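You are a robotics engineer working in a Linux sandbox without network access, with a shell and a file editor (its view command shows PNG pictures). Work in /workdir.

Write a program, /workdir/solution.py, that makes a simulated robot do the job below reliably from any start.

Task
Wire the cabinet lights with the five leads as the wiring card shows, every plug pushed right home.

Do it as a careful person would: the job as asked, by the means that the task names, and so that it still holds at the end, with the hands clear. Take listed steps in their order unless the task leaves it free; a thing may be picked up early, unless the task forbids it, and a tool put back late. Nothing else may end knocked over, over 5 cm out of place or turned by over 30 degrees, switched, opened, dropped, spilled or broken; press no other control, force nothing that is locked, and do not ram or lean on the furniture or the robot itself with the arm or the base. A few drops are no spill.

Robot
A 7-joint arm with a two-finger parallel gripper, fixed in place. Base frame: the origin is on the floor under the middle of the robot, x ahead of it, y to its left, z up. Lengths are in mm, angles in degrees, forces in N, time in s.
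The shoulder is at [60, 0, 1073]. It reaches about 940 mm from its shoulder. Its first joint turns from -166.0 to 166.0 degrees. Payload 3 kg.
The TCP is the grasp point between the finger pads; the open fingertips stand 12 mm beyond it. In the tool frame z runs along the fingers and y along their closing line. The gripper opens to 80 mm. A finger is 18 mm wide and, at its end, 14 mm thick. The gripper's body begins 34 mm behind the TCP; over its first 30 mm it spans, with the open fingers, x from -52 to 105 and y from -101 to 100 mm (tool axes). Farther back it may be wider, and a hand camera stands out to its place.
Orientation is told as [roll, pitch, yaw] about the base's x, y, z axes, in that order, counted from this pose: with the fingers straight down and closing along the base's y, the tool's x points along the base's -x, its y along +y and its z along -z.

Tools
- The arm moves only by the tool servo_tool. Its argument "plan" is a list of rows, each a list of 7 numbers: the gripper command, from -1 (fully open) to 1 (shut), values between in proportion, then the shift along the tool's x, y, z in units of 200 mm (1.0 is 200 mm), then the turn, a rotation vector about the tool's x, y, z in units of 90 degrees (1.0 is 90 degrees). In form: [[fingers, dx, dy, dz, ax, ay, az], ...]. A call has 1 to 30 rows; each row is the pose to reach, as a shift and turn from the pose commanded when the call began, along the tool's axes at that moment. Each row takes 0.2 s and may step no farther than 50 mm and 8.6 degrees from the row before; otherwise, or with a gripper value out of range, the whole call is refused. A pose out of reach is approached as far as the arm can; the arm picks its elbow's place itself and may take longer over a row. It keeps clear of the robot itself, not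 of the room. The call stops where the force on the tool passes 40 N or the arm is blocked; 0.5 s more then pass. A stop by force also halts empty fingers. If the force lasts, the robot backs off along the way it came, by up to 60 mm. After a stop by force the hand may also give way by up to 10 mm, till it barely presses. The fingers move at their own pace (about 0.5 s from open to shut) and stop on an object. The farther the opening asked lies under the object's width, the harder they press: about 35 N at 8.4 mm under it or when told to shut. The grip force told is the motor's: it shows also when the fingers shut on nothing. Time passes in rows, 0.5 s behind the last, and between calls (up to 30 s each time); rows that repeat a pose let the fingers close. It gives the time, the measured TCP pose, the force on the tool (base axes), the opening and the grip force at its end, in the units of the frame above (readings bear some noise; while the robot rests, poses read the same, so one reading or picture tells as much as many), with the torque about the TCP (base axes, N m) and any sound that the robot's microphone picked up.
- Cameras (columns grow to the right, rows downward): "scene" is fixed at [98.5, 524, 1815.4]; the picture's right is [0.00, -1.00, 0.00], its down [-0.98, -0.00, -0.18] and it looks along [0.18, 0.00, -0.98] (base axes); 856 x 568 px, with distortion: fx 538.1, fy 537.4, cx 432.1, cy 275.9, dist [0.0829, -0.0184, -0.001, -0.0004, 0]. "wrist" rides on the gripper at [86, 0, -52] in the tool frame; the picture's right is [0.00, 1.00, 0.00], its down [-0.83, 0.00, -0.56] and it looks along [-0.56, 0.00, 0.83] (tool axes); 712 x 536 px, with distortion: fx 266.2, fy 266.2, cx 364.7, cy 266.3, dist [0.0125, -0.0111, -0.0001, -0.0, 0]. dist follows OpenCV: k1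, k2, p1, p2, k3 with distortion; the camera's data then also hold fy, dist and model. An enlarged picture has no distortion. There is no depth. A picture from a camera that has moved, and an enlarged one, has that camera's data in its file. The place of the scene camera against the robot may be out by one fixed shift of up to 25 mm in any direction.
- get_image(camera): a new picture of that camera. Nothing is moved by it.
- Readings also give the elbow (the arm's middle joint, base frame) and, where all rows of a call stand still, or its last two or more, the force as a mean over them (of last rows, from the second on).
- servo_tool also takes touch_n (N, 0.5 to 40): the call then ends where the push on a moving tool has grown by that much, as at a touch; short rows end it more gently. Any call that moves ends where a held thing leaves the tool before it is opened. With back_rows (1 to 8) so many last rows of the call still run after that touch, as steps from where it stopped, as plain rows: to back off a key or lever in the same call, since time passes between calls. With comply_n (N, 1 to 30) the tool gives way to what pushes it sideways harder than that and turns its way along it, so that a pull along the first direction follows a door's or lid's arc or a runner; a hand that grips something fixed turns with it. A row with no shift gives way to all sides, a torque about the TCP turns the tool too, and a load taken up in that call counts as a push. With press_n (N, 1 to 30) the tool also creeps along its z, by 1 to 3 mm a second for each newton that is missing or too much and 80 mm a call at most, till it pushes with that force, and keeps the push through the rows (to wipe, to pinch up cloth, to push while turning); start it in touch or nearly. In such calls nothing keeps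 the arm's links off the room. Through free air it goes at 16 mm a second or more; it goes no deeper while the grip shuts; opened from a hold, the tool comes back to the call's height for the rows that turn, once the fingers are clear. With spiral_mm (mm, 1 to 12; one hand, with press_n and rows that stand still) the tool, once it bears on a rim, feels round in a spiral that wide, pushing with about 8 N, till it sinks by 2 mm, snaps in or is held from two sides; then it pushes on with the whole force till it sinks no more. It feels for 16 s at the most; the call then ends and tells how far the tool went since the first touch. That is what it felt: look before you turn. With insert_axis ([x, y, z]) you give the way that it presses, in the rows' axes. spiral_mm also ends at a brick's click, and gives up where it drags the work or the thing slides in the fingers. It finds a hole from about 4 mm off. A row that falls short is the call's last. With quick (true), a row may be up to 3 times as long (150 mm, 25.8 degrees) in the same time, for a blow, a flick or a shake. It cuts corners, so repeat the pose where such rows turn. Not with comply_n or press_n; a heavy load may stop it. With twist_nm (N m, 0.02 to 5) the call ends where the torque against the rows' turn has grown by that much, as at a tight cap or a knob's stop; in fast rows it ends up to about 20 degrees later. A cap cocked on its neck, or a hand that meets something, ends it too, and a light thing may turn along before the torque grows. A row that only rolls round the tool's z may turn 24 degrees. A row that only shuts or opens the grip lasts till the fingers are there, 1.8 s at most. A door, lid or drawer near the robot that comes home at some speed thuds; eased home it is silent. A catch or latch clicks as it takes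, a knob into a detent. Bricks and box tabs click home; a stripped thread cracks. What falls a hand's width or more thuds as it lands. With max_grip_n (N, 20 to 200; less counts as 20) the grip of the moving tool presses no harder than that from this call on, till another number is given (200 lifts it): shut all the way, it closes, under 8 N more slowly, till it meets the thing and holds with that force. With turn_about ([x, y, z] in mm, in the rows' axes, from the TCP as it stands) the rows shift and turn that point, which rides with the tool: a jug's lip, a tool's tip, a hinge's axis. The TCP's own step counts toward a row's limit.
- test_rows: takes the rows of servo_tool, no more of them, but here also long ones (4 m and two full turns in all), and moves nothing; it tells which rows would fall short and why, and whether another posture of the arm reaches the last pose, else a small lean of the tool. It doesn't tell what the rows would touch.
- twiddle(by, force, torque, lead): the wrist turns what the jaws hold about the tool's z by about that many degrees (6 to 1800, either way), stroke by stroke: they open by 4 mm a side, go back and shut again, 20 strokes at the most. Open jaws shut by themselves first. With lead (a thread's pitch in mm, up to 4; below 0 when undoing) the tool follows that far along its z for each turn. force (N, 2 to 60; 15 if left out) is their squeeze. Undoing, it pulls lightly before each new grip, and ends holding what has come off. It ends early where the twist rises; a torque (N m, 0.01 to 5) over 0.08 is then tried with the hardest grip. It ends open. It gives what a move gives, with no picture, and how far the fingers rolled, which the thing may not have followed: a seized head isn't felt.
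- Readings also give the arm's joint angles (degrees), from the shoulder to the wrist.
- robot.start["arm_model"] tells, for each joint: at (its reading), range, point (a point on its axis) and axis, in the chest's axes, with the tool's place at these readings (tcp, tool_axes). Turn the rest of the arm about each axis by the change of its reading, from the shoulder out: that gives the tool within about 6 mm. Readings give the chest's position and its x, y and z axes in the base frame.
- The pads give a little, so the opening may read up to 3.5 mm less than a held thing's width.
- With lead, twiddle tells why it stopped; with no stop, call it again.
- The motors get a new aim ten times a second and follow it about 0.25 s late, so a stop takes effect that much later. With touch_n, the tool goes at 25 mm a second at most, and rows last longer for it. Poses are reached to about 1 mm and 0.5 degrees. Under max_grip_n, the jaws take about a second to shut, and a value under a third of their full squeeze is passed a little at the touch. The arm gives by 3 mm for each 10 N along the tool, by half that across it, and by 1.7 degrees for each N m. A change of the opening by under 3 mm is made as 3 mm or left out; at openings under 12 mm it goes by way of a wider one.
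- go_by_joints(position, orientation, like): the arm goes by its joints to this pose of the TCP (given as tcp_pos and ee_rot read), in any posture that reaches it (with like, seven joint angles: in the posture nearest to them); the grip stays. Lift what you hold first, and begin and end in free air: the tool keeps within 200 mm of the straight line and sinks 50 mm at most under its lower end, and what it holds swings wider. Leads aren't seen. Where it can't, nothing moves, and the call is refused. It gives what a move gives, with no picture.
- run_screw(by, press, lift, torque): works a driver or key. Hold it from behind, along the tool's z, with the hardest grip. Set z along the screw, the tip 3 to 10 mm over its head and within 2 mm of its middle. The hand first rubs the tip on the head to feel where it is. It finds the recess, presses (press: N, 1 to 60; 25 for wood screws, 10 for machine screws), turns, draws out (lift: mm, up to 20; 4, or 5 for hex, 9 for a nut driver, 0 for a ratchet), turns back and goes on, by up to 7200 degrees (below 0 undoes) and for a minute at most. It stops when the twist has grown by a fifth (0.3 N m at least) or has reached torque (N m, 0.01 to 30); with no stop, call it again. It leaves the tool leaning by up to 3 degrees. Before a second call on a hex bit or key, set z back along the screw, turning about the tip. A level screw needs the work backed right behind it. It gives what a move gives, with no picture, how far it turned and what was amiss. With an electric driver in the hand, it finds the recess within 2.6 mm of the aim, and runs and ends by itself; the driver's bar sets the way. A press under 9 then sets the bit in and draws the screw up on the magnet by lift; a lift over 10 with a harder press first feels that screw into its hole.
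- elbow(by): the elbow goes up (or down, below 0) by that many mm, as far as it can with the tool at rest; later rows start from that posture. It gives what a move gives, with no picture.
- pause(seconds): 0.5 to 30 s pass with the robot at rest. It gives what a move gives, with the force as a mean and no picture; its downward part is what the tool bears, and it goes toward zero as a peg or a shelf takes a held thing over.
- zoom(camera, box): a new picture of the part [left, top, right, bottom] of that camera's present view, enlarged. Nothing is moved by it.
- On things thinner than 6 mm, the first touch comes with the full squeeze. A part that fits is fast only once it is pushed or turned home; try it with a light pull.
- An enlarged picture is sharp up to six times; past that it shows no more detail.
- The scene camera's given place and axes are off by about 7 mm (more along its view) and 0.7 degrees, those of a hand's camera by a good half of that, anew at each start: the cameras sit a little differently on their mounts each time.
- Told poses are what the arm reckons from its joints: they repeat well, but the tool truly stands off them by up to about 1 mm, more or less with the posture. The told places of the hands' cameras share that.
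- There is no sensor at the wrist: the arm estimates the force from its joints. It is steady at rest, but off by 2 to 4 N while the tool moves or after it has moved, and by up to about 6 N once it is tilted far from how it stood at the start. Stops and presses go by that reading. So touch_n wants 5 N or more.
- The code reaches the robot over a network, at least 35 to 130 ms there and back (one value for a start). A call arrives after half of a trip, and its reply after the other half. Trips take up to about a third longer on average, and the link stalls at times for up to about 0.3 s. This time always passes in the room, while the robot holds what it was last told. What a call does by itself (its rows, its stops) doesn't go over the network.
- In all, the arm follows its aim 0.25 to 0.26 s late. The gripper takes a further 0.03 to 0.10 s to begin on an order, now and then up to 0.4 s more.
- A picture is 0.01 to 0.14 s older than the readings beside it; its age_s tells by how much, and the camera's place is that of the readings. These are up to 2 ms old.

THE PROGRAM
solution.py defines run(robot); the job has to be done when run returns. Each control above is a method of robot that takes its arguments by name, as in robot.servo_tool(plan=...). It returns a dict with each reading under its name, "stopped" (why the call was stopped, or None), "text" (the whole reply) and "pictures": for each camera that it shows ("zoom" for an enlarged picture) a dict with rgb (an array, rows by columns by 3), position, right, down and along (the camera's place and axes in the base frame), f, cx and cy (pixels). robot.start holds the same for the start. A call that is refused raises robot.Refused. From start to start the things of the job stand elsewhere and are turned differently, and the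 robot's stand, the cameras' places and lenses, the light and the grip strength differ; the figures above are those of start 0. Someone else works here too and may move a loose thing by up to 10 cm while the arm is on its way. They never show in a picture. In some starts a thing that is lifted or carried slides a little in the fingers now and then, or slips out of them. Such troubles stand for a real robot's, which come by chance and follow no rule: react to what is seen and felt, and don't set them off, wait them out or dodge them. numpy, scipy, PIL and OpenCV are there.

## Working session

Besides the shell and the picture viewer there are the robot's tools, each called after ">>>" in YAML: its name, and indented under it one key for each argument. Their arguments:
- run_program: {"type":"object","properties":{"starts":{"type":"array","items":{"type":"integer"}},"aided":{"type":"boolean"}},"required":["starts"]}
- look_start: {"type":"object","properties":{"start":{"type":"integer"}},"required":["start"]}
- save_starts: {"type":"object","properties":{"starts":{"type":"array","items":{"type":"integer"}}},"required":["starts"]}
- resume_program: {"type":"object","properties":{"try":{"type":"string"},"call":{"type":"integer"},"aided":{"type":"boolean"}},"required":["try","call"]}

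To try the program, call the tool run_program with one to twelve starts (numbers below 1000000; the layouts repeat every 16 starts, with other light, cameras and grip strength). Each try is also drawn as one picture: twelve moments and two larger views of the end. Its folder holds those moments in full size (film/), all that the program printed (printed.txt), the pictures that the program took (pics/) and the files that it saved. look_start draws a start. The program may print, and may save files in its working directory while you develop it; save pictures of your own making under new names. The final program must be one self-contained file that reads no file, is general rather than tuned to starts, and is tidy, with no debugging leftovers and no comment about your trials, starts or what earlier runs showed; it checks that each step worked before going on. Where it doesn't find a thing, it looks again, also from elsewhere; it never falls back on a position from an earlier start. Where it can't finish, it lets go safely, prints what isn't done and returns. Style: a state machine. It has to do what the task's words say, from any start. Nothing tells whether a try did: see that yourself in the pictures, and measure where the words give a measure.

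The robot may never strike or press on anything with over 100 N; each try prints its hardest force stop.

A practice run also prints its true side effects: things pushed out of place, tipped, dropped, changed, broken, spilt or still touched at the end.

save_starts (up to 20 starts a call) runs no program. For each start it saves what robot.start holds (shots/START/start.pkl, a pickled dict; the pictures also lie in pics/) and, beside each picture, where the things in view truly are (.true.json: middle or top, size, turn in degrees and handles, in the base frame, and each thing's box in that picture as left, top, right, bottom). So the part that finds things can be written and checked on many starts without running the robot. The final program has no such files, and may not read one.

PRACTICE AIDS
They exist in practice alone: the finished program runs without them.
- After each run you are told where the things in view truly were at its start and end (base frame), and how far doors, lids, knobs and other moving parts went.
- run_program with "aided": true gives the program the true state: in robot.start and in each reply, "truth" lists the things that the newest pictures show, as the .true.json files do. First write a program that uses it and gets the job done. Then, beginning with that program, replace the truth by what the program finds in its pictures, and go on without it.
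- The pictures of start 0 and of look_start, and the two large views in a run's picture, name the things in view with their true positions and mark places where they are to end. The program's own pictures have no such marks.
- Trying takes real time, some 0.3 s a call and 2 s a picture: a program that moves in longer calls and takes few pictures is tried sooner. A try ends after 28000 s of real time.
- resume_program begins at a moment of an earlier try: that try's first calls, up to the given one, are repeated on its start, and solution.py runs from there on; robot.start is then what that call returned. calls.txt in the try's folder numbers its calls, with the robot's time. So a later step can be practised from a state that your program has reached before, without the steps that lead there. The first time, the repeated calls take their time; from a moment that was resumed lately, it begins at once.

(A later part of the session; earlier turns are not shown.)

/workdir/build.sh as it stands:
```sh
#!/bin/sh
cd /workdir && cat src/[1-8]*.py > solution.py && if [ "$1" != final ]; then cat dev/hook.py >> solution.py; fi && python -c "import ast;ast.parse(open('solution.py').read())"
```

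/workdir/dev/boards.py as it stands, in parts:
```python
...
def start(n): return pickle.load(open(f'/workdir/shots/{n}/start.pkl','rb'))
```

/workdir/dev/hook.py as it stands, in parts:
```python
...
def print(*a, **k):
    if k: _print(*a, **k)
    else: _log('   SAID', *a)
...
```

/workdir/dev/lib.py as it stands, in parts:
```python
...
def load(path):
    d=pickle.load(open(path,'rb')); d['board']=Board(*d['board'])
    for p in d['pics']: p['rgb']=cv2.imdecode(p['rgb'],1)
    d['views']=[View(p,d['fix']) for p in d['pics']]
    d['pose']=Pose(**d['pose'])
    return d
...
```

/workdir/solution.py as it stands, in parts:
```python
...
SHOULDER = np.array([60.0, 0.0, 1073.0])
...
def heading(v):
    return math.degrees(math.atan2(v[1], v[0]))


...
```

```bash
cd /workdir && cat src/70*.py
```

```text
# ------------------------------------------------------------------------------ what comes next

# Plans are made in the board's plane. A route is a list of (x, y, spin) for the held end of a
# cable; the spin is counted from how it lay, in degrees or as a share of the whole.
STAGE = -16.0  # the depth at which a pin's tip waits before its hole
STAGE_Y = STAGE + TAIL[0] - PIN_TIP[0]
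HOME_Y = TAIL[0] - BODY_HALF[0]
OPEN_Y = (-215.0, -80.0)  # between these the table is open


def spread_evenly(points, count, weights=1.0):
    """So many points at equal distances along a line through the given ones."""
    points = np.asarray(points, float)
    along = np.r_[0, np.cumsum(np.linalg.norm(np.diff(points, axis=0) * weights, axis=1) + 1e-6)]
    return np.stack([np.interp(np.linspace(0, along[-1], count), along, column) for column in points.T], -1)


class Chain:
    """A cable and the plug on its far end as a springy chain that keeps its shape and rubs on the table."""

    STIFFNESS = 1.9e6    # in mm of cable weight, times mm squared
    PLUG_WEIGHT = 317.0  # in mm of cable
    AIRBORNE = 76.0      # so much of the cable is off the table behind the hand

    def __init__(self, board, cable, yaw, plug):
        """The cable leaves the hand with the heading yaw."""
        points = board.local(np.vstack([cable, plug.point(TAIL)]))[:, :2]
        length = np.linalg.norm(np.diff(points, axis=0), axis=1).sum()
        links = np.diff(spread_evenly(points, max(2, round(length / 16)) + 1), axis=0)
        self.start = points[0]
        self.lengths = np.r_[np.linalg.norm(links, axis=1) + 1e-6, -TAIL[0]]
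        ends = np.radians(np.array([yaw, plug.yaw]) - board.yaw + 90.0)
        self.angles = np.unwrap(np.r_[ends[0], np.arctan2(links[:, 1], links[:, 0]), ends[1]])

    def drag(self, routes, steps=42):
        """For each route, the chain's joints at each step, and how far it then turns from end to end."""
        routes = np.array([spread_evenly(route, steps, np.array([1.0, 1.0, 0.8])) for route in routes])
        lengths, count = self.lengths, len(self.lengths)
        springs = self.STIFFNESS / np.r_[lengths[0] / 2, lengths[1:-1], lengths[0] / 2]
        difference = np.eye(count) - np.eye(count, k=-1)
        arcs = np.cumsum(lengths)
        friction = lengths * np.clip((arcs - self.AIRBORNE) / 40 + 0.5, 0.02, 1)
        friction[-2:] = friction[-2] + 0.3 * self.PLUG_WEIGHT, 0.7 * self.PLUG_WEIGHT
        later = np.maximum.outer(np.arange(count), np.arange(count))

        def onward(values):
            return np.cumsum(values[:, ::-1], 1)[:, ::-1]

        def links_at(angles):
            return lengths[:, None] * np.stack([np.cos(angles), np.sin(angles)], -1)

        angles = np.tile(self.angles[1:], (len(routes), 1))
        speeds = np.ones(angles.shape)
        joints = [routes[:, :1, :2] + np.cumsum(links_at(angles), 1)]
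        for before, now in zip(np.moveaxis(routes, 1, 0), np.moveaxis(routes, 1, 0)[1:]):
            shift = (now - before)[:, None, :2]
            normals = links_at(angles + np.pi / 2)
            first = self.angles[0] + np.radians(now[:, 2])
            bending = (springs * (np.diff(np.c_[first, angles], axis=1) - np.diff(self.angles))) @ difference
            x, y = np.moveaxis(joints[-1], -1, 0)
            into_board = (np.maximum(y + np.r_[np.full(count - 1, 4.0), 12.0], 0) * (y < 25) * (arcs > self.AIRBORNE / 2)
                          * (x > BOARD_BOX[0][0]) * (x < BOARD_BOX[1][0]))
            wall = 30.0 * (into_board > 0)
            firm = (difference.T * springs @ difference
                    + normals[..., 1, None] * normals[:, None, :, 1] * onward(wall)[:, later])
            pushed = -bending - normals[..., 1] * onward(wall * (into_board + shift[..., 1]))
            for _ in range(2):
                drag = onward(friction / (speeds + 0.3))
                change = np.linalg.solve(firm + normals @ normals.transpose(0, 2, 1) * drag[:, later],
                                         (pushed - (normals * shift).sum(2) * drag)[..., None]).clip(-0.3, 0.3)
                speeds = np.linalg.norm(shift + np.cumsum(normals * change, 1), axis=2)
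            angles = angles + change[..., 0]
            joints.append(now[:, None, :2] + np.cumsum(links_at(angles), 1))
        return np.stack(joints, 1), np.degrees(angles[:, -1] - first)


def distance_to(points):
    """A function that tells how far places are from the nearest of these points."""
    def cells(places):
        return tuple(np.moveaxis(np.clip(np.round((places + 450) / 3), 0, [479, 239]).astype(int), -1, 0))

    free = np.ones((480, 240), np.uint8)
    free[0, 0] = 0
    free[cells(np.reshape(points, (-1, 2)))] = 0
    distances = 3 * cv2.distanceTransform(free, cv2.DIST_L2, cv2.DIST_MASK_PRECISE)
    return lambda places: distances[cells(places)]


class Obstacle:
    """A lead as it lies, or as it will hang once it is wired."""

    def __init__(self, cable, plugs, hangs):
        self.cable, self.hangs = cable, hangs
        self.from_cable, self.from_plugs = distance_to(cable), distance_to(plugs)

    @classmethod
    def lying(cls, board, lead):
        plugs = [plug.point([TAIL, TAIL / 2, 0 * TAIL, PIN_TIP / 2, PIN_TIP]) for plug in lead.loose if plug.score]
        return cls(board.local(lead.cable)[:, :2], board.local(np.reshape(plugs, (-1, 3)))[:, :2], len(lead.loose) < 2)

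    @classmethod
    def wired(cls, colour, *sockets):
        left, right = sorted(SOCKETS[name] for name in sockets)
        half, angles = (right - left) / 2, np.linspace(0, np.pi, 100)
        depth = math.sqrt(2 * (CABLE_LENGTH[colour] / math.pi) ** 2 - half ** 2)
        arc = np.c_[left + half * (1 - np.cos(angles)), HOME_Y - depth * np.sin(angles)]
        return cls(spread_evenly([(left, 0), *arc, (right, 0)], 130), [], True)

    def risk(self, joints):
        """For each route, the cost of ploughing into this lead and of the plug's ending beside it."""
        moves, places = np.linalg.norm(np.diff(joints, axis=1), axis=3), joints[:, 1:]
        plugs, cable = self.from_plugs(places), self.from_cable(places)
        nearest = np.minimum(plugs - 5, cable)
        by_cable, by_plug, beside = (0.0015, 0.05, 7.0) if self.hangs else (0.004, 0.02, 2.0)
        return (by_cable * (ramp(nearest, 10, 4) * moves)[:, :, 4:-2].sum((1, 2))
                + by_plug * (ramp(nearest, 18, 8) * moves)[:, :, -2:].sum((1, 2))
                + 6 * ramp(plugs[:, -1, -1], 50, 20) + beside * ramp(cable[:, -1, -1], 38, 12))

    def cover(self, cable, tails, middles):
        """How badly this lead hangs over a loose one's cable or the places for the fingers at its plugs, from 0 to 1."""
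        aside = 0.8 * (middles - tails)[..., ::-1] * [-1, 1]
        fingers = np.concatenate([middles - aside, middles, middles + aside], axis=-2)
        return np.maximum(ramp(self.from_cable(cable).min(-1), 16, 4), ramp(self.from_cable(fingers).min(-1), 28, 12))


def table_risk(board, joints, boxes):
    """For each route, the cost of the plug's nearing the table's edge, or ending where the fingers can't get at it."""
    middle = joints[:, -1, -1]
    away = np.linalg.norm((board.world(np.c_[middle, np.zeros(len(middle))]) - SHOULDER)[:, :2], axis=1)
    return (15 * ramp(joints[:, 1:, -1, 1].min(1), OPEN_Y[0] - 15, OPEN_Y[0] - 40)
            + 3 * ramp(middle[:, 1], OPEN_Y[0] + 20, OPEN_Y[0] - 15)
            + 2 * ramp(joints[:, -1, :, 1].min(1), OPEN_Y[0] - 30, OPEN_Y[0] - 90)
            + 9 * ramp(box_distances(middle, boxes), 55, 20) + 9 * ramp(away, 760, 830))


# A step takes a plug to a socket. It has no route while the fingers can't get at the plug.
Step = collections.namedtuple('Step', 'lead plug socket route cost')
# A tug pinches a lead's cable at a point, where it has the heading yaw, and pulls it along a route.
Tug = collections.namedtuple('Tug', 'lead point yaw route cost')


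def spin_to(board, yaw, place, socket):
    """By how much the wrist turns a plug on its way to a socket."""
    return wrist_yaw(board.yaw, board.socket(socket)) - wrist_yaw(yaw, place)


def route_to(board, lead, plug, socket, via=(), early=None):
    """A route for a plug's tail, with shares of the spin: even ones, unless early tells that before the last leg."""
    start, anchor = (board.local(end.point(TAIL))[:2] for end in (plug, lead.other(plug)))
    places = [start, start + 8 * unit(anchor - start)]
    if start[1] > STAGE_Y + 25:
        places.append([places[1][0], STAGE_Y])
    places = np.array([*places, *via, [SOCKETS[socket], STAGE_Y]])
    shares = np.r_[0, np.cumsum(np.linalg.norm(np.diff(places, axis=0), axis=1))]
    shares /= shares[-1]
    if early is not None:
        shares[:-1] *= early / shares[-2]
    return np.c_[places, shares]


class Planner:
    """Weighs the steps and tugs that are open as the leads lie now."""

    COVERING = 10.0  # the cost of wiring one lead over a loose one
    NO_GRIP = 7.0    # that of a plug which has first to be pulled into the open
    SNAG = 15.0      # that of drawing the fingertips through a hanging cable

    def __init__(self, room, chart, takeable):
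        self.room, self.board, self.chart, self.takeable = room, room.board, chart, takeable
        self.lying = {lead: Obstacle.lying(self.board, lead) for lead in room.leads}
        self.arcs = {wire: Obstacle.wired(*wire) for wire in WIRING}
        self.fresh = [lead for lead in room.leads if len(lead.loose) == 2]

    def grip(self, plug, socket):
        return self.room.plug_grip(plug, socket) if self.takeable(plug) else None

    def steps(self):
        """The steps, the best first: those that finish a lead, then those that begin one."""
        yield from sorted(self.second_steps(), key=lambda step: step.cost)
        yield from sorted(self.first_steps(), key=lambda step: step.cost)

    def second_steps(self):
        for lead in self.room.leads:
            if len(lead.loose) == 1:
                plug = lead.loose[0]
                socket = mate(lead.other(plug).socket)
                if socket not in self.room.seated:
                    grip = self.grip(plug, socket)
                    yield Step(lead, plug, socket, grip and route_to(self.board, lead, plug, socket), grip.cost if grip else 99.0)

    def routes(self, lead, plug, socket):
        """Routes for a lead's first plug, the lead's joints along them, and their costs on an empty table."""
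        board, x = self.board, SOCKETS[socket]
        routes = [route_to(board, lead, plug, socket)]
        routes += [route_to(board, lead, plug, socket, [(x + aside, out)], early)
                   for aside in (-140, -70, 0, 70, 140) for out in (-115, -190) for early in (0.0, 0.5, 1.0)]
        chain = Chain(board, lead.cable_from(plug), plug.yaw + 180.0, lead.other(plug))
        spin = spin_to(board, plug.yaw, plug.middle, socket)
        joints, turning = chain.drag([np.vstack([route, [x, HOME_Y, 1.0]]) * [1.0, 1.0, spin] for route in routes])
        ends = board.world(np.c_[joints[:, -1, -1], np.zeros(len(routes))])
        turning += [spin_to(board, board.yaw + 180.0 + angle, end, mate(socket)) for angle, end in zip(turning, ends)]
        twisted = (abs(turning - math.copysign(180.0, SOCKETS[mate(socket)] - x)) > 90) | crossings(joints[:, -1]).any((1, 2))
        crowded = ramp(np.linalg.norm(joints[:, -1, :6] - joints[:, -1, -1:], axis=2).min(1), 50, 20)
        lengths = np.array([np.linalg.norm(np.diff(route[:, :2], axis=0), axis=1).sum() for route in routes])
        astray = board.local(lead.cable)[:, 0].mean() - (x + SOCKETS[mate(socket)]) / 2
        return routes, joints, (table_risk(board, joints, self.room.boxes() + [seated_box(socket)])
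                                + 7 * twisted + 6 * crowded + 0.006 * lengths + (astray / 110) ** 2)

    def first_steps(self):
        """For each loose lead the best way to begin with it, costed with the best order for the others."""
        free = [wire for wire in WIRING if not set(wire) & set(self.room.seated)]
        obstacles = {**self.lying, **{wire: self.arcs[wire] for wire in free}}
        ways = collections.defaultdict(list)
        for lead, wire in itertools.product(self.fresh, free):
            for plug, socket in itertools.product(lead.plugs, wire[1:] if wire[0] == lead.colour else ()):
                grip = lead.cost < LOST and self.grip(plug, socket)
                routes, joints, costs = self.routes(lead, plug, socket)
                risks = {key: obstacle.risk(joints) for key, obstacle in obstacles.items() if key is not lead}
                ways[lead, wire].append((plug, socket, grip and routes, costs + (grip.cost if grip else self.NO_GRIP), risks))

        def best_step(lead, wire, leads, wires):
            """When only these leads and wires are left to do."""
            there = [key for key in obstacles if key is not lead
                     and (key in leads if key in self.fresh else key not in wires)]
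            rest = leads - {lead}
            later = remaining(rest, wires - {wire}) + self.COVERING * sum(self.cover(self.arcs[wire], other) for other in rest)
            steps = []
            for plug, socket, routes, costs, risks in ways[lead, wire]:
                costs = costs + sum(risks[key] for key in there)
                steps.append(Step(lead, plug, socket, routes[costs.argmin()] if routes else None, costs.min() + later))
            return min(steps, key=lambda step: step.cost)

        def best_steps(leads, wires):
            for lead in leads:
                steps = [best_step(lead, wire, leads, wires) for wire in wires if wire[0] == lead.colour]
                if steps:
                    yield min(steps, key=lambda step: step.cost)

        @functools.lru_cache(maxsize=None)
        def remaining(leads, wires):
            return min((step.cost for step in best_steps(leads, wires)), default=0.0)

        return best_steps(frozenset(self.fresh), frozenset(free))

    def cover(self, obstacle, lead):
        tails, middles = self.board.local([[plug.point(at) for plug in lead.plugs] for at in (TAIL, 0 * TAIL)])[..., :2]
        return float(obstacle.cover(self.lying[lead].cable, tails, middles))

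    def hanging(self, but):
        return [obstacle for lead, obstacle in self.lying.items() if obstacle.hangs and lead is not but]

    def arc_of(self, step):
        return next(arc for wire, arc in self.arcs.items() if step.socket in wire)

    def burdens(self, step):
        """The plugs that lie on the cable of the lead that a step begins with, each with the haul that lifts it off."""
        for lead in self.fresh if step.lead in self.fresh else ():
            for plug in lead.plugs if lead is not step.lead else ():
                body = self.board.local(plug.point([TAIL, TAIL / 2, 0 * TAIL]))[:, :2]
                if self.lying[step.lead].from_cable(body).min() < 6.5 and self.grip(plug, None):
                    yield plug, self.haul(lead, plug, [self.lying[step.lead], self.arc_of(step)])

    def hindrances(self, step):
        """The leads to pull away before a step, each with what it is to come clear of and what that is worth."""
        for lead in self.fresh:
            above = self.hanging(lead) if lead is step.lead else [self.arc_of(step)]
            cover = max((self.cover(obstacle, lead) for obstacle in above), default=0.0)
            if cover > 0.65 and (lead is not step.lead or step.route is not None):
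                yield lead, above, 1.5 * self.COVERING * cover
        if step.route is None:
            yield step.lead, [], math.inf

    def holds(self, lead, tried):
        """The best places at which to pinch a cable: cost, index and heading. Places already tried cost more."""
        cable, pixels = lead.cable, self.chart.view.project(lead.cable)
        shown = ndimage.map_coordinates(ndimage.maximum_filter(self.chart.leads[lead.colour], 3), pixels.T[::-1], order=1)
        found = []
        for k in range(4, len(cable) - 4, 2):
            yaw = heading(cable[k - 2] - cable[k + 2])
            grip = shown[k - 3:k + 4].mean() > 0.5 and self.room.cable_grip(cable[k], yaw)
            if grip:
                from_plug = min(way for plug, way in zip(lead.plugs, (k, len(cable) - k)) if not plug.socket)
                found.append((grip.cost + 0.03 * from_plug + 3 * sum(np.linalg.norm(cable[k] - point) < 15 for point in tried), k, yaw))
        holds = []
        for hold in sorted(found):
            if all(abs(hold[1] - other[1]) > 10 for other in holds):
                holds.append(hold)
        return holds[:7]

    def pull(self, lead, plugs, above, cost, k, yaw, snag=SNAG):
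        """The least risky tug at one point of a cable, into the open and from under the obstacles above, or None."""
        board, boxes = self.board, self.room.boxes()
        others = [obstacle for other, obstacle in self.lying.items() if other is not lead]
        others += [Obstacle(board.local(lead.cable_from(plug)[:35])[:, :2], [], True) for plug in plugs if plug.socket]
        start = board.local(lead.cable[k])[:2]
        halves = list(zip(plugs, (lead.cable[k::-1], lead.cable[k:]), (yaw, yaw + 180.0)))
        ends = np.array([(*(start + (dx, dy)), spin) for dx in range(-210, 211, 30) for dy in range(-180, 121, 30)
                         for spin in (-50, 0, 50) if 25 < math.hypot(dx, dy) < 240])
        fine = (ends[:, 1] > OPEN_Y[0]) & (ends[:, 1] < OPEN_Y[1] + 10)
        for plug, cable, _ in halves:
            if plug.socket:
                anchor = board.local(plug.point(TAIL))[:2]
                fine &= np.linalg.norm(ends[:, :2] - anchor, axis=1) < max(0.85 * STRIDE * len(cable), np.linalg.norm(start - anchor))
        routes = np.array([[(*start, 0.0), end] for end in ends[fine]])
        if not len(routes):
            return None
        passed = start + np.linspace(0.2, 1, 25)[:, None] * (routes[:, 1:, :2] - start)
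        costs = (cost + 0.01 * abs(routes[:, 1, 2]) + 0.01 * np.linalg.norm(routes[:, 1, :2] - start, axis=1)
                 + 20 * ramp(box_distances(passed, boxes).min(1), 24, 12)
                 + sum(3 * ramp(np.minimum(other.from_plugs(passed), other.from_cable(passed)), 24, 10).mean(1)
                       + snag * other.hangs * ramp(other.from_cable(passed).min(1), 12, 6) for other in others))
        landed = [Chain(board, cable, way, plug).drag(routes, 20)[0] for plug, cable, way in halves if not plug.socket]
        for joints in landed:
            costs += (table_risk(board, joints, boxes) + sum(other.risk(joints) for other in others)) / math.sqrt(len(landed))
        if len(landed) == 2:
            line = np.concatenate([landed[0][:, -1, ::-1], routes[:, 1:, :2], landed[1][:, -1]], axis=1)
            costs += 7 * crossings(line).any((1, 2)) + 6 * ramp(np.linalg.norm(line[:, 0] - line[:, -1], axis=1), 45, 25)
            costs += sum(1.5 * self.COVERING * obstacle.cover(line, line[:, [1, -2]], line[:, [0, -1]]) for obstacle in above)
        return Tug(lead, lead.cable[k], yaw, routes[costs.argmin()], costs.min())

    def tug(self, lead, above, tried):
        """The best tug at any point of a cable that can be pinched, or None."""
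        tugs = [self.pull(lead, lead.plugs, above, *hold) for hold in self.holds(lead, tried)]
        return min(filter(None, tugs), key=lambda tug: tug.cost, default=None)

    def haul(self, lead, plug, above):
        """The tug on a plug itself, which is first drawn out if it is seated."""
        k = 4 if plug is lead.plugs[0] else len(lead.cable) - 5
        drawn = [Plug(end.colour, end.middle, end.axes) for end in lead.plugs]
        return self.pull(lead, drawn, above + self.hanging(lead), 0.0, k, heading(lead.cable[k - 2] - lead.cable[k + 2]), snag=0.0)
```

```bash
cd /workdir && ls runs/027_start192004 runs/027_start192004/pics runs/027_start192004/film; cat runs/027_start192004/printed.txt | head -50; cat solution.py | tail -40; cat dev/hook.py; cat dev/fault.py
```

```text
runs/027_start192004:
calls.txt
film
film.png
pics
printed.txt
solution.py

runs/027_start192004/film:
00_0s.png
01_24s.png
02_46s.png
03_80s.png
04_115s.png
05_147s.png
06_179s.png
07_222s.png
08_277s.png
09_352s.png
10_415s.png
11_510s.png

runs/027_start192004/pics:
321_wrist.json
321_wrist.png
322_zoom.json
322_zoom.png
324_zoom.json
324_zoom.png
327_zoom.json
327_zoom.png
329_zoom.json
329_zoom.png
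{'stopped': None, 'clock': 502.1, 'tcp_pos': [594.1, 332.8, 790.7], 'ee_rot': [1.2, -1.2, -13.1], 'wrist_force': [1.1, 1.0, -1.0], 'moment': [-0.07, 0.15, -0.17], 'gripper_width': 12.2, 'finger_force': 0.0, 'joint angles': [32.0, 37.6, -0.1, 109.7, 0.1, 31.1, 44.9], 'elbow': [279.1, 136.8, 1273.1], "joints allow a turn about the tool's z of": [110.0, -290.0], 'chest position': [-0.0, 0.1, 1073.1], 'chest axes': [[1.0, 0.0, 0.0], [0.0, 1.0, 0.0], [0.0, 0.0, 1.0]]}
up stopped in row 5: the force on the tool changed by as much as was asked; the commanded pose now lies on the row's line, as far along as the tool got [595.0, 332.6, 806.2] [0.2, 1.6, -1.7] [-0.05, 0.11, -0.06] 12.2
down None [594.5, 332.6, 790.9] [0.0, 0.5, 0.5] [-0.05, -0.04, 0.09] 12.2
open None [594.5, 332.6, 790.9] [0.2, 0.5, 0.6] [-0.04, -0.03, 0.08] 50.0
up None [594.7, 332.7, 860.8] [0.4, 1.2, -0.6] [-0.13, 0.03, -0.17] 50.0
            return None
        passed = start + np.linspace(0.2, 1, 25)[:, None] * (routes[:, 1:, :2] - start)
        costs = (cost + 0.01 * abs(routes[:, 1, 2]) + 0.01 * np.linalg.norm(routes[:, 1, :2] - start, axis=1)
                 + 20 * ramp(box_distances(passed, boxes).min(1), 24, 12)
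                 + sum(3 * ramp(np.minimum(other.from_plugs(passed), other.from_cable(passed)), 24, 10).mean(1)
                       + snag * other.hangs * ramp(other.from_cable(passed).min(1), 12, 6) for other in others))
        landed = [Chain(board, cable, way, plug).drag(routes, 20)[0] for plug, cable, way in halves if not plug.socket]
        for joints in landed:
            costs += (table_risk(board, joints, boxes) + sum(other.risk(joints) for other in others)) / math.sqrt(len(landed))
        if len(landed) == 2:
            line = np.concatenate([landed[0][:, -1, ::-1], routes[:, 1:, :2], landed[1][:, -1]], axis=1)
            costs += 7 * crossings(line).any((1, 2)) + 6 * ramp(np.linalg.norm(line[:, 0] - line[:, -1], axis=1), 45, 25)
            costs += sum(1.5 * self.COVERING * obstacle.cover(line, line[:, [1, -2]], line[:, [0, -1]]) for obstacle in above)
        return Tug(lead, lead.cable[k], yaw, routes[costs.argmin()], costs.min())

    def tug(self, lead, above, tried):
        """The best tug at any point of a cable that can be pinched, or None."""
        tugs = [self.pull(lead, lead.plugs, above, *hold) for hold in self.holds(lead, tried)]
        return min(filter(None, tugs), key=lambda tug: tug.cost, default=None)

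    def haul(self, lead, plug, above):
        """The tug on a plug itself, which is first drawn out if it is seated."""
        k = 4 if plug is lead.plugs[0] else len(lead.cable) - 5
        drawn = [Plug(end.colour, end.middle, end.axes) for end in lead.plugs]
        return self.pull(lead, drawn, above + self.hanging(lead), 0.0, k, heading(lead.cable[k - 2] - lead.cable[k + 2]), snag=0.0)

def run(robot):
    robot.start['pictures'] = robot.get_image(camera='wrist')['pictures']
    print({k: v for k, v in robot.start.items() if k not in ('pictures', 'arm_model', 'text')})
    arm = Arm(robot)
    def say(what):
        print(what, arm.reply['stopped'], arm.reply['tcp_pos'], arm.reply['wrist_force'], arm.reply['moment'], arm.width)
    arm.look(arm.aim.point(box_corners(((-30, -45, -20), (30, 45, 40)))))
    arm.move(arm.aim.shifted(70 * UP), step=5, touch_n=8); say('up')
    arm.look(arm.aim.point(box_corners(((-30, -45, -20), (30, 45, 40)))))
    arm.move(arm.aim.shifted(-15 * UP), step=5); say('down')
    arm.move(grip=opening(50), rest=3); say('open')
    arm.look(arm.aim.point(box_corners(((-30, -60, -20), (30, 60, 40)))))
    arm.move(arm.aim.shifted(70 * UP), step=5, touch_n=8); say('up')
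    arm.look(arm.aim.point(box_corners(((-30, -60, -20), (30, 60, 40)))))


# ======== development log (not part of the final program)
import pickle, time, traceback
_LOG = open('log.txt', 'w', buffering=1)
def _log(*a): print(*a, file=_LOG)
def _r(v, n=1): return None if v is None else np.round(np.asarray(v, float), n).tolist()
def _pl(job, p): return f"{p.colour[0]}{_r(job.board.local(p.middle))} h{wrap(p.yaw - job.board.yaw + 90):.0f} d{p.dip:.0f} s{p.score:.2f}" + (f" [{p.socket}]" if p.socket else '')
def _hd(p): return f"{_r(p.middle)} tip{_r(p.point(PIN_TIP))} rot{_r(turn_between(FINGERS_DOWN, p.axes), 0)} s{p.score:.2f}"
class _Robot:
    def __init__(self, robot):
        self._r, self.start, self.Refused, self.n, self.clock, self.looks = robot, robot.start, robot.Refused, 0, 0, []
    def __getattr__(self, name):
        def call(**kw):
            self.n += 1
            r = getattr(self._r, name)(**kw)
            self.clock = r.get('clock', self.clock)
            if name == 'go_by_joints': _log('   UNTWIST', r['joint angles'], r['tcp_pos'], kw)
            if r.get('stopped') or r.get('heard') or 'spiral_mm' in kw:
                _log(f"      #{self.n} stopped={str(r.get('stopped')).replace('the force on the tool changed by as much as was asked', 'touch').split('; the commanded')[0][:200]} heard={r.get('heard')} F={r.get('wrist_force')} w={r.get('gripper_width')}")
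            return r
        return call
def _spy(name, show):
    inner = globals()[name]
    def f(*a, **k):
        r = inner(*a, **k); _log('   ' + show(r, *a)); return r
    globals()[name] = f
_spy('fit_held', lambda r, v, held, pose: f'held {_hd(held)} seen {_hd(r)}' + ' SLID' * bool(abs((r.point(PIN_TIP) - held.point(PIN_TIP))[2]) > 1.6 or abs((r.point(PIN_TIP) - held.point(PIN_TIP))[0]) > 2.2 or r.score < 0.7))
_spy('seat_gap', lambda r, v, b, p: f'gap {p.socket} {_r(r)}')
_shut = Job.shut
def _shut2(self, *a, **k):
    try: _shut(self, *a, **k)
    finally: _log('   shut', self.arm.width, self.arm.reply['finger_force'], self.arm.reply['wrist_force'], 't', self.robot.clock)
Job.shut = _shut2
_spy('spot_cable', lambda r, v, c, p, yaw: f'cable {r and (_r(r[0] - p), r[1] - yaw)}')
_spy('spot_board', lambda r, *a: f'rough {r[0] and (_r(r[0].origin, 0), r[0].yaw)} {r[1]:.2f}')
_spy('adjust', lambda r, *a: f'board {_r(r[0].origin)} {r[0].yaw:.1f} fix {_r(r[1])} miss {r[2]:.2f}')
_look = Arm.look
def _look2(self, points):
    v = _look(self, points); self.robot.looks.append(v.picture); return v
Arm.look = _look2
def _wrap(name):
    inner = getattr(Job, name)
    def state(self):
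        t, rb = time.process_time(), self.robot
        rb.looks = []
        _log(f"#{rb.n} t={rb.clock:.0f} {name}" if name not in ('survey', 'pick', 'enter') else f"#{rb.n} t={rb.clock:.0f} {_r(self.arm.reply['joint angles'], 0)} {name}")
        nxt = None
        try:
            nxt = inner(self)
            return nxt
        except Exception as e:
            _log('   TROUBLE', name, repr(e)[:260])
            if not isinstance(e, Trouble): _log(traceback.format_exc())
            raise
        finally:
            try: _after(self, name, getattr(nxt, '__name__', None))
            except Exception: _log(traceback.format_exc())
            if time.process_time() - t > 8: _log(f'   cpu {time.process_time() - t:.1f}')
    state.__name__ = name
    setattr(Job, name, state)
def _dump(job, name, **more):
    d = dict(name=name, n=job.robot.n, board=(job.board.origin, job.board.yaw), fix=job.arm.fix, seated={k: p.colour for k, p in job.seated.items()},
             pics=[{k: (cv2.imencode('.jpg', v, [1, 97])[1] if k == 'rgb' else v) for k, v in p.items()} for p in job.robot.looks],
             pose=vars(job.arm.measured()), socket=job.socket, **more)
    pickle.dump(d, open(f'{job.robot.n:04d}_{name}.pkl', 'wb'))
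def _after(job, name, nxt):
    V = lambda p: p and dict(vars(p))
    if name == 'survey' and job.robot.looks:
        if len(job.robot.looks) > 2: _log('   RELOOK', len(job.robot.looks) // 2)
        for l in job.leads:
            if l.loose or l.cost > 25: _log(f'   lead c{l.cost:.0f} L{3 * len(l.cable)}', ' | '.join(_pl(job, p) for p in l.plugs))
        _dump(job, name, leads=[([V(p) for p in l.plugs], l.cable, l.cost) for l in job.leads])
    if name == 'choose' and nxt == 'approach': _log('   step' if job.socket else '   TUG by plug ' + str(_r(job.plan.route, 0)), _pl(job, job.plug), '->', job.socket, _r(job.plan.route[2:-1]), f'c{job.plan.cost:.1f}')
    if name == 'choose' and nxt == 'tug': _log('   TUG', job.plan.lead.colour, _r(job.plan.route, 0), f'c{job.plan.cost:.1f}')
    if name == 'stuck': _log('   REPAIR stuck ->', nxt, nxt == 'unplug' and job.plan and _r(job.plan.route, 0))
    if name == 'choose' and nxt in ('press_again', 'unplug'): _log('   REPAIR', nxt, job.socket)
    if name == 'approach':
        _log('   plug', _pl(job, job.plug))
        _dump(job, name, plug=V(job.plug), route=job.plan.route)
    if name == 'pick':
        _log('   width', job.arm.width, 'yaw', round(job.arm.aim.yaw), 'lean', _r(job.arm.aim.lean, 0)); _dump(job, name)
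    if name == 'align':
        _log('   width', job.arm.width, 'F', _r(np.array(job.arm.reply['wrist_force']) @ job.board.axes), 'roll', job.roll, 'hole', _r((job.hole - job.board.socket(job.socket)) @ job.board.axes))
        _dump(job, name, held=V(job.held))
    if name in ('enter', 'push') and job.held: _log('   depth', _r(job.depth()), job.clicked, 'F', _r(np.array(job.arm.reply['wrist_force']) @ job.board.axes), 'MISSED' * (nxt == 'back_out'), 'NOCLICK' * (name == 'push' and not job.clicked))
    if name in ('release', 'inspect', 'tug'): _dump(job, name)
for _n in 'find_board find_sockets survey inspect choose stuck approach pick carry align enter push release back_out press_again unplug haul tug recover finish'.split(): _wrap(_n)
_print = print
def print(*a, **k):
    if k: _print(*a, **k)
    else: _log('   SAID', *a)
def run(robot):
    t = time.time()
    job = Job(_Robot(robot))
    job.run()
    _print('seated', len(job.seated), 'surveys', job.tries['survey'], 'recover', job.tries['recover'], 'real', round(time.time() - t))


# ======== fault injection (development only)
_KEYS = {200: [436.2, 297.3, 1067.3], 201: [439.2, 219.9, 1003.8], 202: [394.9, 44.7, 1038.9], 203: [376.9, 147.7, 1086.6]}
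_rng = np.random.default_rng(5)
def _mode(job):
    return next((n for n, p in _KEYS.items() if np.linalg.norm(np.array(p) - job.robot.start["tcp_pos"]) < 3), 200 + 2 * (int(sum(job.robot.start["tcp_pos"]) * 10) % 2))
_carry = Job.carry
def carry(self):
    mode = _mode(self)
    self.tries['dev carry'] += 1
    k = self.tries['dev carry']
    if mode in (200, 202) and k % 3 == (1 if mode == 200 else 2) and k < 15:
        arm, move = self.arm, self.arm.move
        def slipping(*goals, **options):
            del arm.move
            poses = arm.path(goals, options['step'], options['swing'], np.array(options['pivot']))
            poses = poses[:max(2, int(len(poses) * _rng.uniform(0.2, 1.0)))]
            move(*poses, touch_n=12)
            move(grip=opening(24), rest=2); move(grip=SHUT, rest=1)
            arm.reply['stopped'] = 'INJECTED slip'
            return False
        arm.move = slipping
    if mode in (201, 203):
        d = [_rng.uniform(-4, 4), 0, _rng.uniform(-2.5, 2.5)]; a = _rng.uniform(-10, 10)
        _log('   INJECTED slide', _r(d), round(a), 'true', _hd(self.held))
        self.held = self.held.moved(d, [0, a, 0])
    return _carry(self)
Job.carry = carry
```

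```bash
cd /workdir && grep -n "J=\|joint" runs/026_start192007/printed.txt | head -60; head -60 runs/026_start192007/printed.txt
```

```text
seated 10 surveys 39 recover 22 real 2108
```

```bash
cd /workdir && python -c "
from PIL import Image
ims=[Image.open(f'runs/027_start192004/pics/{n}_zoom.png').convert('RGB').resize((640,480)) for n in (322,324,327,329)]
W=Image.new('RGB',(1280,960))
for i,m in enumerate(ims): W.paste(m,((i%2)*640,(i//2)*480))
W.save('dev/a.png')"; ls runs/026_start192007 | head; grep -n "survey$\|pick$\|enter$\|UNTWIST\|TROUBLE" runs/026_start192007/log.txt | cut -c1-170 | head -150
```

```text
0022_survey.pkl
0027_approach.pkl
0030_pick.pkl
0032_align.pkl
0037_align.pkl
0045_release.pkl
0050_survey.pkl
0055_approach.pkl
0058_pick.pkl
0067_survey.pkl
6:#18 t=26 [2.0, 19.0, 20.0, 132.0, -4.0, 28.0, -58.0] survey
16:#27 t=46 [-4.0, 16.0, 20.0, 151.0, -22.0, 15.0, 102.0] pick
23:#32 t=63 [-11.0, 34.0, 29.0, 124.0, -35.0, 29.0, -0.0] enter
30:#37 t=68 [-12.0, 35.0, 29.0, 124.0, -34.0, 30.0, -1.0] enter
39:#45 t=92 [-10.0, 32.0, 31.0, 122.0, -31.0, 33.0, -3.0] survey
49:#55 t=106 [-9.0, 29.0, 30.0, 132.0, -33.0, 26.0, -0.0] pick
53:   TROUBLE carry Trouble('carrying: INJECTED slip')
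56:#63 t=124 [-2.0, 21.0, 38.0, 137.0, -27.0, 29.0, 13.0] survey
66:#72 t=139 [0.0, 30.0, 32.0, 131.0, -34.0, 28.0, -16.0] pick
73:#77 t=149 [13.0, 28.0, 24.0, 135.0, -31.0, 22.0, 18.0] enter
81:#84 t=161 [11.0, 26.0, 28.0, 132.0, -26.0, 28.0, 15.0] survey
90:#93 t=175 [-15.0, 26.0, 16.0, 132.0, -17.0, 24.0, 28.0] pick
97:#98 t=195 [6.0, 29.0, 27.0, 133.0, -34.0, 24.0, 16.0] enter
104:#105 t=206 [3.0, 28.0, 32.0, 129.0, -29.0, 31.0, 13.0] survey
113:#114 t=220 [-22.0, 22.0, 24.0, 141.0, -27.0, 20.0, 75.0] pick
117:   TROUBLE carry Trouble('carrying: INJECTED slip')
120:#122 t=237 [-31.0, 34.0, 43.0, 120.0, -36.0, 40.0, 4.0] survey
131:   TROUBLE tug Trouble('the cable is not where it was')
134:#137 t=264 [12.0, 8.0, 40.0, 169.0, -44.0, 7.0, -36.0] survey
145:   TROUBLE tug Trouble('the cable is not where it was')
148:#152 t=293 [23.0, 6.0, 31.0, 171.0, -35.0, 6.0, -46.0] survey
159:   TROUBLE tug Trouble('the cable is not where it was')
162:#167 t=321 [42.0, 4.0, 17.0, 172.0, -19.0, 4.0, -52.0] survey
173:   TROUBLE tug Trouble('the cable is not where it was')
176:#182 t=347 [36.0, 5.0, 22.0, 171.0, -22.0, 5.0, -52.0] survey
187:   TROUBLE tug Trouble('the cable is not where it was')
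190:#197 t=375 [29.0, 5.0, 28.0, 171.0, -27.0, 5.0, -48.0] survey
201:   TROUBLE tug Trouble('the cable is not where it was')
204:#212 t=402 [31.0, 5.0, 25.0, 171.0, -28.0, 5.0, -48.0] survey
215:#229 t=432 [55.0, 22.0, -4.0, 138.0, 4.0, 21.0, 115.0] pick
222:#235 t=452 [41.0, 25.0, 4.0, 136.0, -5.0, 19.0, 4.0] enter
229:#242 t=463 [42.0, 22.0, 4.0, 132.0, -4.0, 25.0, 3.0] survey
240:#260 t=490 [50.0, 9.0, -2.0, 164.0, 1.0, 7.0, 118.0] pick
247:#265 t=506 [27.0, 27.0, 1.0, 132.0, -2.0, 21.0, -15.0] enter
254:#270 t=512 [27.0, 27.0, 1.0, 132.0, -2.0, 22.0, -15.0] enter
261:#277 t=522 [28.0, 25.0, 1.0, 127.0, -2.0, 30.0, -14.0] survey
271:   TROUBLE tug Trouble('the cable is not where it was')
274:#293 t=547 [56.0, 4.0, 8.0, 172.0, -4.0, 4.0, -64.0] survey
283:   TROUBLE tug Trouble('the cable is not where it was')
286:#308 t=572 [44.0, 4.0, 16.0, 172.0, -18.0, 4.0, -55.0] survey
296:   TROUBLE tug Trouble('the cable is not where it was')
299:#324 t=598 [32.0, 4.0, 25.0, 172.0, -24.0, 5.0, -54.0] survey
312:#346 t=633 [-2.0, 18.0, 20.0, 148.0, -23.0, 16.0, 31.0] survey
322:   TROUBLE tug Trouble('the cable is not where it was')
325:#362 t=658 [27.0, 5.0, 28.0, 171.0, -33.0, 5.0, -44.0] survey
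335:   TROUBLE tug Trouble('the cable is not where it was')
338:#377 t=684 [17.0, 7.0, 38.0, 170.0, -39.0, 6.0, -40.0] survey
349:#398 t=724 [32.0, 30.0, 37.0, 136.0, -44.0, 26.0, -28.0] survey
359:#416 t=751 [-50.0, -35.0, 127.0, 138.0, 57.0, 33.0, 74.0] pick
363:   TROUBLE carry Trouble('carrying: INJECTED slip')
366:#424 t=765 [-58.0, -23.0, 130.0, 139.0, 36.0, 31.0, 9.0] survey
367:   UNTWIST [48.9, -10.5, -9.3, 118.0, -3.3, 89.9, -4.8] [404.4, 269.0, 1136.9] {'position': [404.9, 268.5, 1136.9], 'orientation': [0.1, 17.7, 45.2], 'like': [37.9407
376:#442 t=792 [58.0, 19.0, 7.0, 143.0, -7.0, 18.0, 76.0] pick
383:#447 t=804 [43.0, 27.0, 13.0, 133.0, -16.0, 21.0, 25.0] enter
391:#454 t=815 [43.0, 25.0, 13.0, 130.0, -13.0, 26.0, 22.0] survey
400:#472 t=841 [54.0, 10.0, -2.0, 162.0, 3.0, 9.0, 116.0] pick
407:#477 t=854 [46.0, 25.0, 4.0, 136.0, -5.0, 19.0, 9.0] enter
414:#484 t=865 [45.0, 23.0, 4.0, 132.0, -4.0, 26.0, 8.0] survey
424:   TROUBLE tug Trouble('the fingers closed to 0.0 mm')
427:#504 t=894 [28.0, 18.0, -5.0, 148.0, 8.0, 14.0, 2.0] survey
437:   TROUBLE tug Trouble('the fingers closed to 0.0 mm')
440:#524 t=922 [25.0, 16.0, -2.0, 152.0, 3.0, 12.0, 30.0] survey
451:#546 t=955 [35.0, 16.0, -11.0, 153.0, 15.0, 12.0, 38.0] survey
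459:#559 t=977 [54.0, 13.0, -20.0, 160.0, 31.0, 9.0, 44.0] survey
466:#568 t=990 [57.0, 26.0, -34.0, 137.0, 50.0, 26.0, -22.0] pick
470:   TROUBLE carry Trouble('carrying: INJECTED slip')
473:#576 t=1004 [60.0, 23.0, -41.0, 134.0, 38.0, 31.0, -25.0] survey
481:#589 t=1027 [64.0, 25.0, -37.0, 144.0, 45.0, 22.0, 47.0] survey
488:#598 t=1041 [146.0, -45.0, -132.0, 117.0, -52.0, 42.0, 43.0] pick
495:#603 t=1050 [138.0, -56.0, -124.0, 114.0, -65.0, 49.0, 8.0] enter
502:#610 t=1060 [141.0, -55.0, -121.0, 109.0, -60.0, 55.0, 5.0] survey
508:#619 t=1072 [124.0, 37.0, -39.0, 122.0, 42.0, 35.0, 85.0] pick
515:#624 t=1085 [99.0, 34.0, -26.0, 124.0, 31.0, 28.0, 4.0] enter
522:#631 t=1096 [98.0, 33.0, -28.0, 119.0, 26.0, 36.0, 6.0] survey
528:#642 t=1113 [164.0, -59.0, -107.0, 147.0, -85.0, 56.0, -154.0] pick
532:   TROUBLE carry Trouble('carrying: INJECTED slip')
535:#650 t=1127 [162.0, -69.0, -97.0, 145.0, -84.0, 69.0, -98.0] survey
541:#661 t=1146 [154.0, -82.0, -102.0, 146.0, -96.0, 77.0, -155.0] pick
548:#667 t=1162 [164.0, -88.0, -103.0, 128.0, -102.0, 76.0, 68.0] enter
557:#676 t=1174 [164.0, -88.0, -103.0, 128.0, -103.0, 76.0, 70.0] enter
565:#685 t=1186 [164.0, -87.0, -103.0, 129.0, -102.0, 76.0, 70.0] enter
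574:#695 t=1205 [164.0, -87.0, -103.0, 129.0, -102.0, 75.0, 69.0] enter
580:   TROUBLE back_out Trouble('the pin does not go in')
583:#708 t=1232 [160.0, -82.0, -104.0, 136.0, -100.0, 73.0, 74.0] survey
589:#717 t=1243 [164.0, -85.0, -101.0, 131.0, -94.0, 78.0, 74.0] pick
596:#722 t=1252 [164.0, -92.0, -101.0, 127.0, -102.0, 81.0, 67.0] enter
604:#731 t=1264 [164.0, -89.0, -102.0, 128.0, -101.0, 78.0, 68.0] enter
613:#741 t=1286 [164.0, -91.0, -101.0, 127.0, -101.0, 81.0, 67.0] enter
622:#751 t=1310 [164.0, -92.0, -101.0, 127.0, -101.0, 81.0, 67.0] enter
628:   TROUBLE back_out Trouble('the pin does not go in')
631:#764 t=1340 [160.0, -84.0, -102.0, 135.0, -98.0, 76.0, 71.0] survey
637:#773 t=1352 [164.0, -84.0, -101.0, 131.0, -92.0, 78.0, 74.0] pick
644:#778 t=1361 [164.0, -88.0, -102.0, 128.0, -101.0, 77.0, 68.0] enter
653:#787 t=1373 [164.0, -89.0, -102.0, 128.0, -102.0, 77.0, 68.0] enter
662:#796 t=1385 [164.0, -88.0, -103.0, 128.0, -102.0, 76.0, 68.0] enter
671:#806 t=1404 [164.0, -87.0, -103.0, 128.0, -101.0, 76.0, 68.0] enter
678:   TROUBLE back_out Trouble('the pin does not go in')
681:#819 t=1439 [160.0, -83.0, -103.0, 136.0, -100.0, 74.0, 72.0] survey
688:   TROUBLE tug Trouble('the fingers closed to 0.0 mm')
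691:#832 t=1460 [163.0, -86.0, -103.0, 137.0, -98.0, 78.0, -48.0] survey
698:#846 t=1485 [162.0, -83.0, -103.0, 140.0, -96.0, 77.0, -49.0] survey
704:#855 t=1499 [104.0, 23.0, -33.0, 142.0, 36.0, 21.0, 56.0] pick
711:#860 t=1509 [86.0, 29.0, -20.0, 131.0, 26.0, 24.0, -1.0] enter
718:#867 t=1520 [88.0, 27.0, -24.0, 128.0, 23.0, 27.0, 1.0] survey
```

View /workdir/dev/a.png

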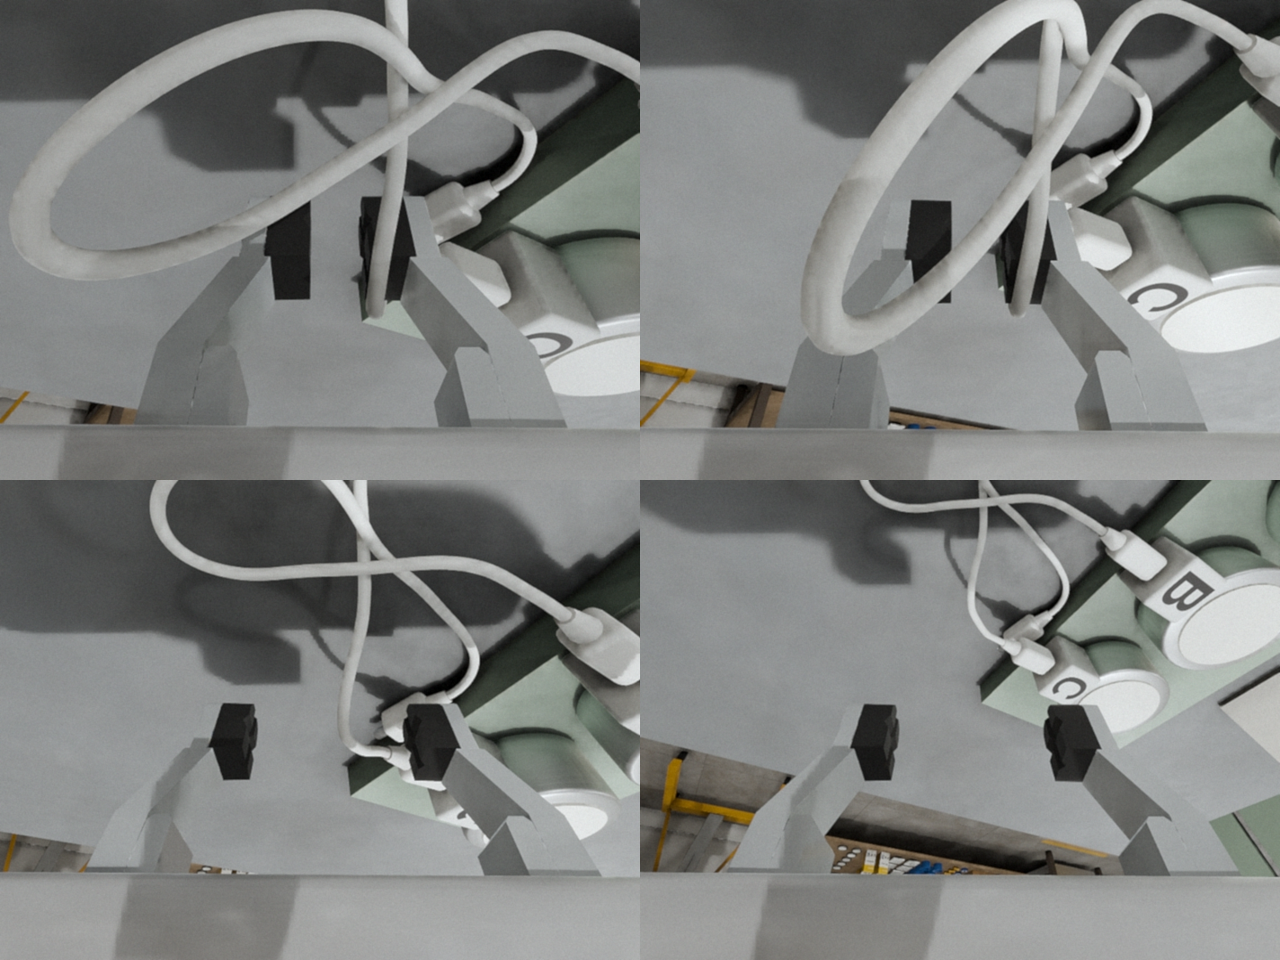

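```bash
cd /workdir && grep -n "go_by" runs/026_start192007/calls.txt | cut -c1-330 | head -20; sed -n 605,616p runs/026_start192007/calls.txt | cut -c1-200; python - <<'E'
import pickle,glob
for f in sorted(glob.glob('runs/026_start192007/*_survey.pkl'))[24:36]:
    d=pickle.load(open(f,'rb')); print(f, d['pose'])
E
```

```text
427:427 773.4 s go_by_joints
605 1053.2 s servo_tool
606 1056.0 s servo_tool
607 1057.0 s servo_tool
608 1058.1 s servo_tool
609 1060.3 s servo_tool
610 1060.3 s zoom
611 1061.7 s servo_tool
612 1064.7 s servo_tool
613 1064.7 s zoom
614 1064.8 s zoom
615 1066.8 s servo_tool
616 1070.2 s servo_tool
runs/026_start192007/0516_survey.pkl {'tcp': array([ 285. ,  348.2, 1116.6]), 'yaw': 44.900000000000006, 'lean': array([-12.63510112,  12.6792831 ,   0.        ])}
runs/026_start192007/0536_survey.pkl {'tcp': array([ 286. ,  348.8, 1115.8]), 'yaw': 44.900000000000006, 'lean': array([-12.77627543,  12.82095106,   0.        ])}
runs/026_start192007/0550_survey.pkl {'tcp': array([ 405.8,  268.6, 1137. ]), 'yaw': 44.60000000000001, 'lean': array([-12.49832434,  12.67406362,   0.        ])}
runs/026_start192007/0563_survey.pkl {'tcp': array([ 404.8,  270. , 1137.6]), 'yaw': 44.89999999999999, 'lean': array([-12.77627543,  12.82095106,   0.        ])}
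runs/026_start192007/0580_survey.pkl {'tcp': array([ 406.9,  269.2, 1137.9]), 'yaw': 44.768144144438466, 'lean': array([-12.60952438,  12.98647586,   0.        ])}
runs/026_start192007/0593_survey.pkl {'tcp': array([ 405.9,  269.2, 1138. ]), 'yaw': 45.13736142342613, 'lean': array([-12.34371219,  12.83072829,   0.        ])}
runs/026_start192007/0614_survey.pkl {'tcp': array([ 406.7,  270.4, 1138.2]), 'yaw': 44.916196469815745, 'lean': array([-13.06008985,  12.96162439,   0.        ])}
runs/026_start192007/0636_survey.pkl {'tcp': array([ 405.4,  269.6, 1138.1]), 'yaw': 45.03167691942251, 'lean': array([-12.87164438,  12.58409497,   0.        ])}
runs/026_start192007/0655_survey.pkl {'tcp': array([ 405.8,  268.3, 1137.1]), 'yaw': 44.88434041402188, 'lean': array([-12.49251467,  12.68017167,   0.        ])}
runs/026_start192007/0712_survey.pkl {'tcp': array([ 404.5,  269.5, 1137.6]), 'yaw': 44.83114040657564, 'lean': array([-12.61617096,  12.4161568 ,   0.        ])}
runs/026_start192007/0768_survey.pkl {'tcp': array([ 406.2,  268.6, 1137.2]), 'yaw': 44.984161552047865, 'lean': array([-12.65602161,  12.79979632,   0.        ])}
runs/026_start192007/0824_survey.pkl {'tcp': array([ 405.8,  269.5, 1137.8]), 'yaw': 44.81601740884027, 'lean': array([-12.89649397,  12.84251162,   0.        ])}
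```

```bash
cd /workdir && grep -h "survey$\|pick$\|enter$" runs/02[2345]_*/log.txt | python -c "
import sys,re,numpy as np
J=np.array([eval(re.search(r'\[.*\]',l).group(0)) for l in sys.stdin])
print(len(J)); 
for k in range(7): print(k+1, np.percentile(J[:,k],[0,1,5,50,95,99,100]))
print((abs(J[:,2])>60).sum(), (J[:,1]<-15).sum())
"; grep -c UNTWIST runs/02[23456]_*/log.txt | grep -v ":0"
```

```text
1233
1 [-101.    -69.    -10.     33.     87.    101.68  121.  ]
2 [-58. -37.  19.  36.  52.  60.  68.]
3 [-46.   -34.   -23.    12.    38.   120.68 143.  ]
4 [ 57.  69.  84. 114. 142. 152. 160.]
5 [-54. -48. -38. -12.  28.  61.  82.]
6 [ 9. 14. 19. 34. 49. 55. 97.]
7 [-207.   -193.04  -62.     15.    112.    118.    119.  ]
21 21
runs/022_start173567/log.txt:1
runs/022_start180002/log.txt:1
runs/022_start180007/log.txt:1
runs/022_start180031/log.txt:2
runs/023_start173567/log.txt:1
runs/023_start180007/log.txt:1
runs/023_start190001/log.txt:1
runs/024_start191003/log.txt:1
runs/025_start203/log.txt:1
runs/026_start192007/log.txt:1
runs/026_start192012/log.txt:1
runs/026_start192014/log.txt:1
runs/026_start192015/log.txt:1
```

```bash
cd /workdir && sed -n 648,660p runs/026_start192007/calls.txt | cut -c1-200; ./build.sh final && cat >> solution.py <<'E'


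def run(robot):
    robot.start['pictures'] = robot.get_image(camera='wrist')['pictures']
    r = robot.start
    print(r['joint angles'], r['tcp_pos'], r['ee_rot'], r['elbow'])
    j = r['joint angles']
    h = heading(np.array(r['tcp_pos']) - SHOULDER)
    for like in ([h, 0.0, 0.0, j[3], 0.0, j[5], j[6]], [h, -10.0, 0.0, 118.0, 0.0, 90.0, 0.0], [h, 20.0, 0.0, 118.0, 0.0, 90.0, 0.0]):
        try:
            r = robot.go_by_joints(position=r['tcp_pos'], orientation=r['ee_rot'], like=like)
            print('went', r['joint angles'], r['elbow'], r['text'][:300])
            return
        except robot.Refused as e:
            print('refused', like, e)
    for k in range(3):
        try:
            r = robot.elbow(by=300)
            print('elbow', r['joint angles'], r['elbow'], r['tcp_pos'], r['text'][:200])
        except robot.Refused as e:
            print('refused', e)
    try:
        r = robot.go_by_joints(position=r['tcp_pos'], orientation=r['ee_rot'], like=[h, -10.0, 0.0, 118.0, 0.0, 90.0, 0.0])
        print('went', r['joint angles'], r['elbow'], r['text'][:300])
    except robot.Refused as e:
        print('refused', e)
E
```

```text
648 1123.6 s servo_tool
649 1124.8 s servo_tool
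650 1126.9 s servo_tool
651 1128.1 s servo_tool
652 1133.0 s servo_tool
653 1134.7 s servo_tool
654 1134.8 s zoom
655 1134.9 s zoom
656 1137.1 s servo_tool
657 1141.7 s servo_tool
658 1144.8 s servo_tool
659 1145.0 s zoom
660 1146.5 s servo_tool
```

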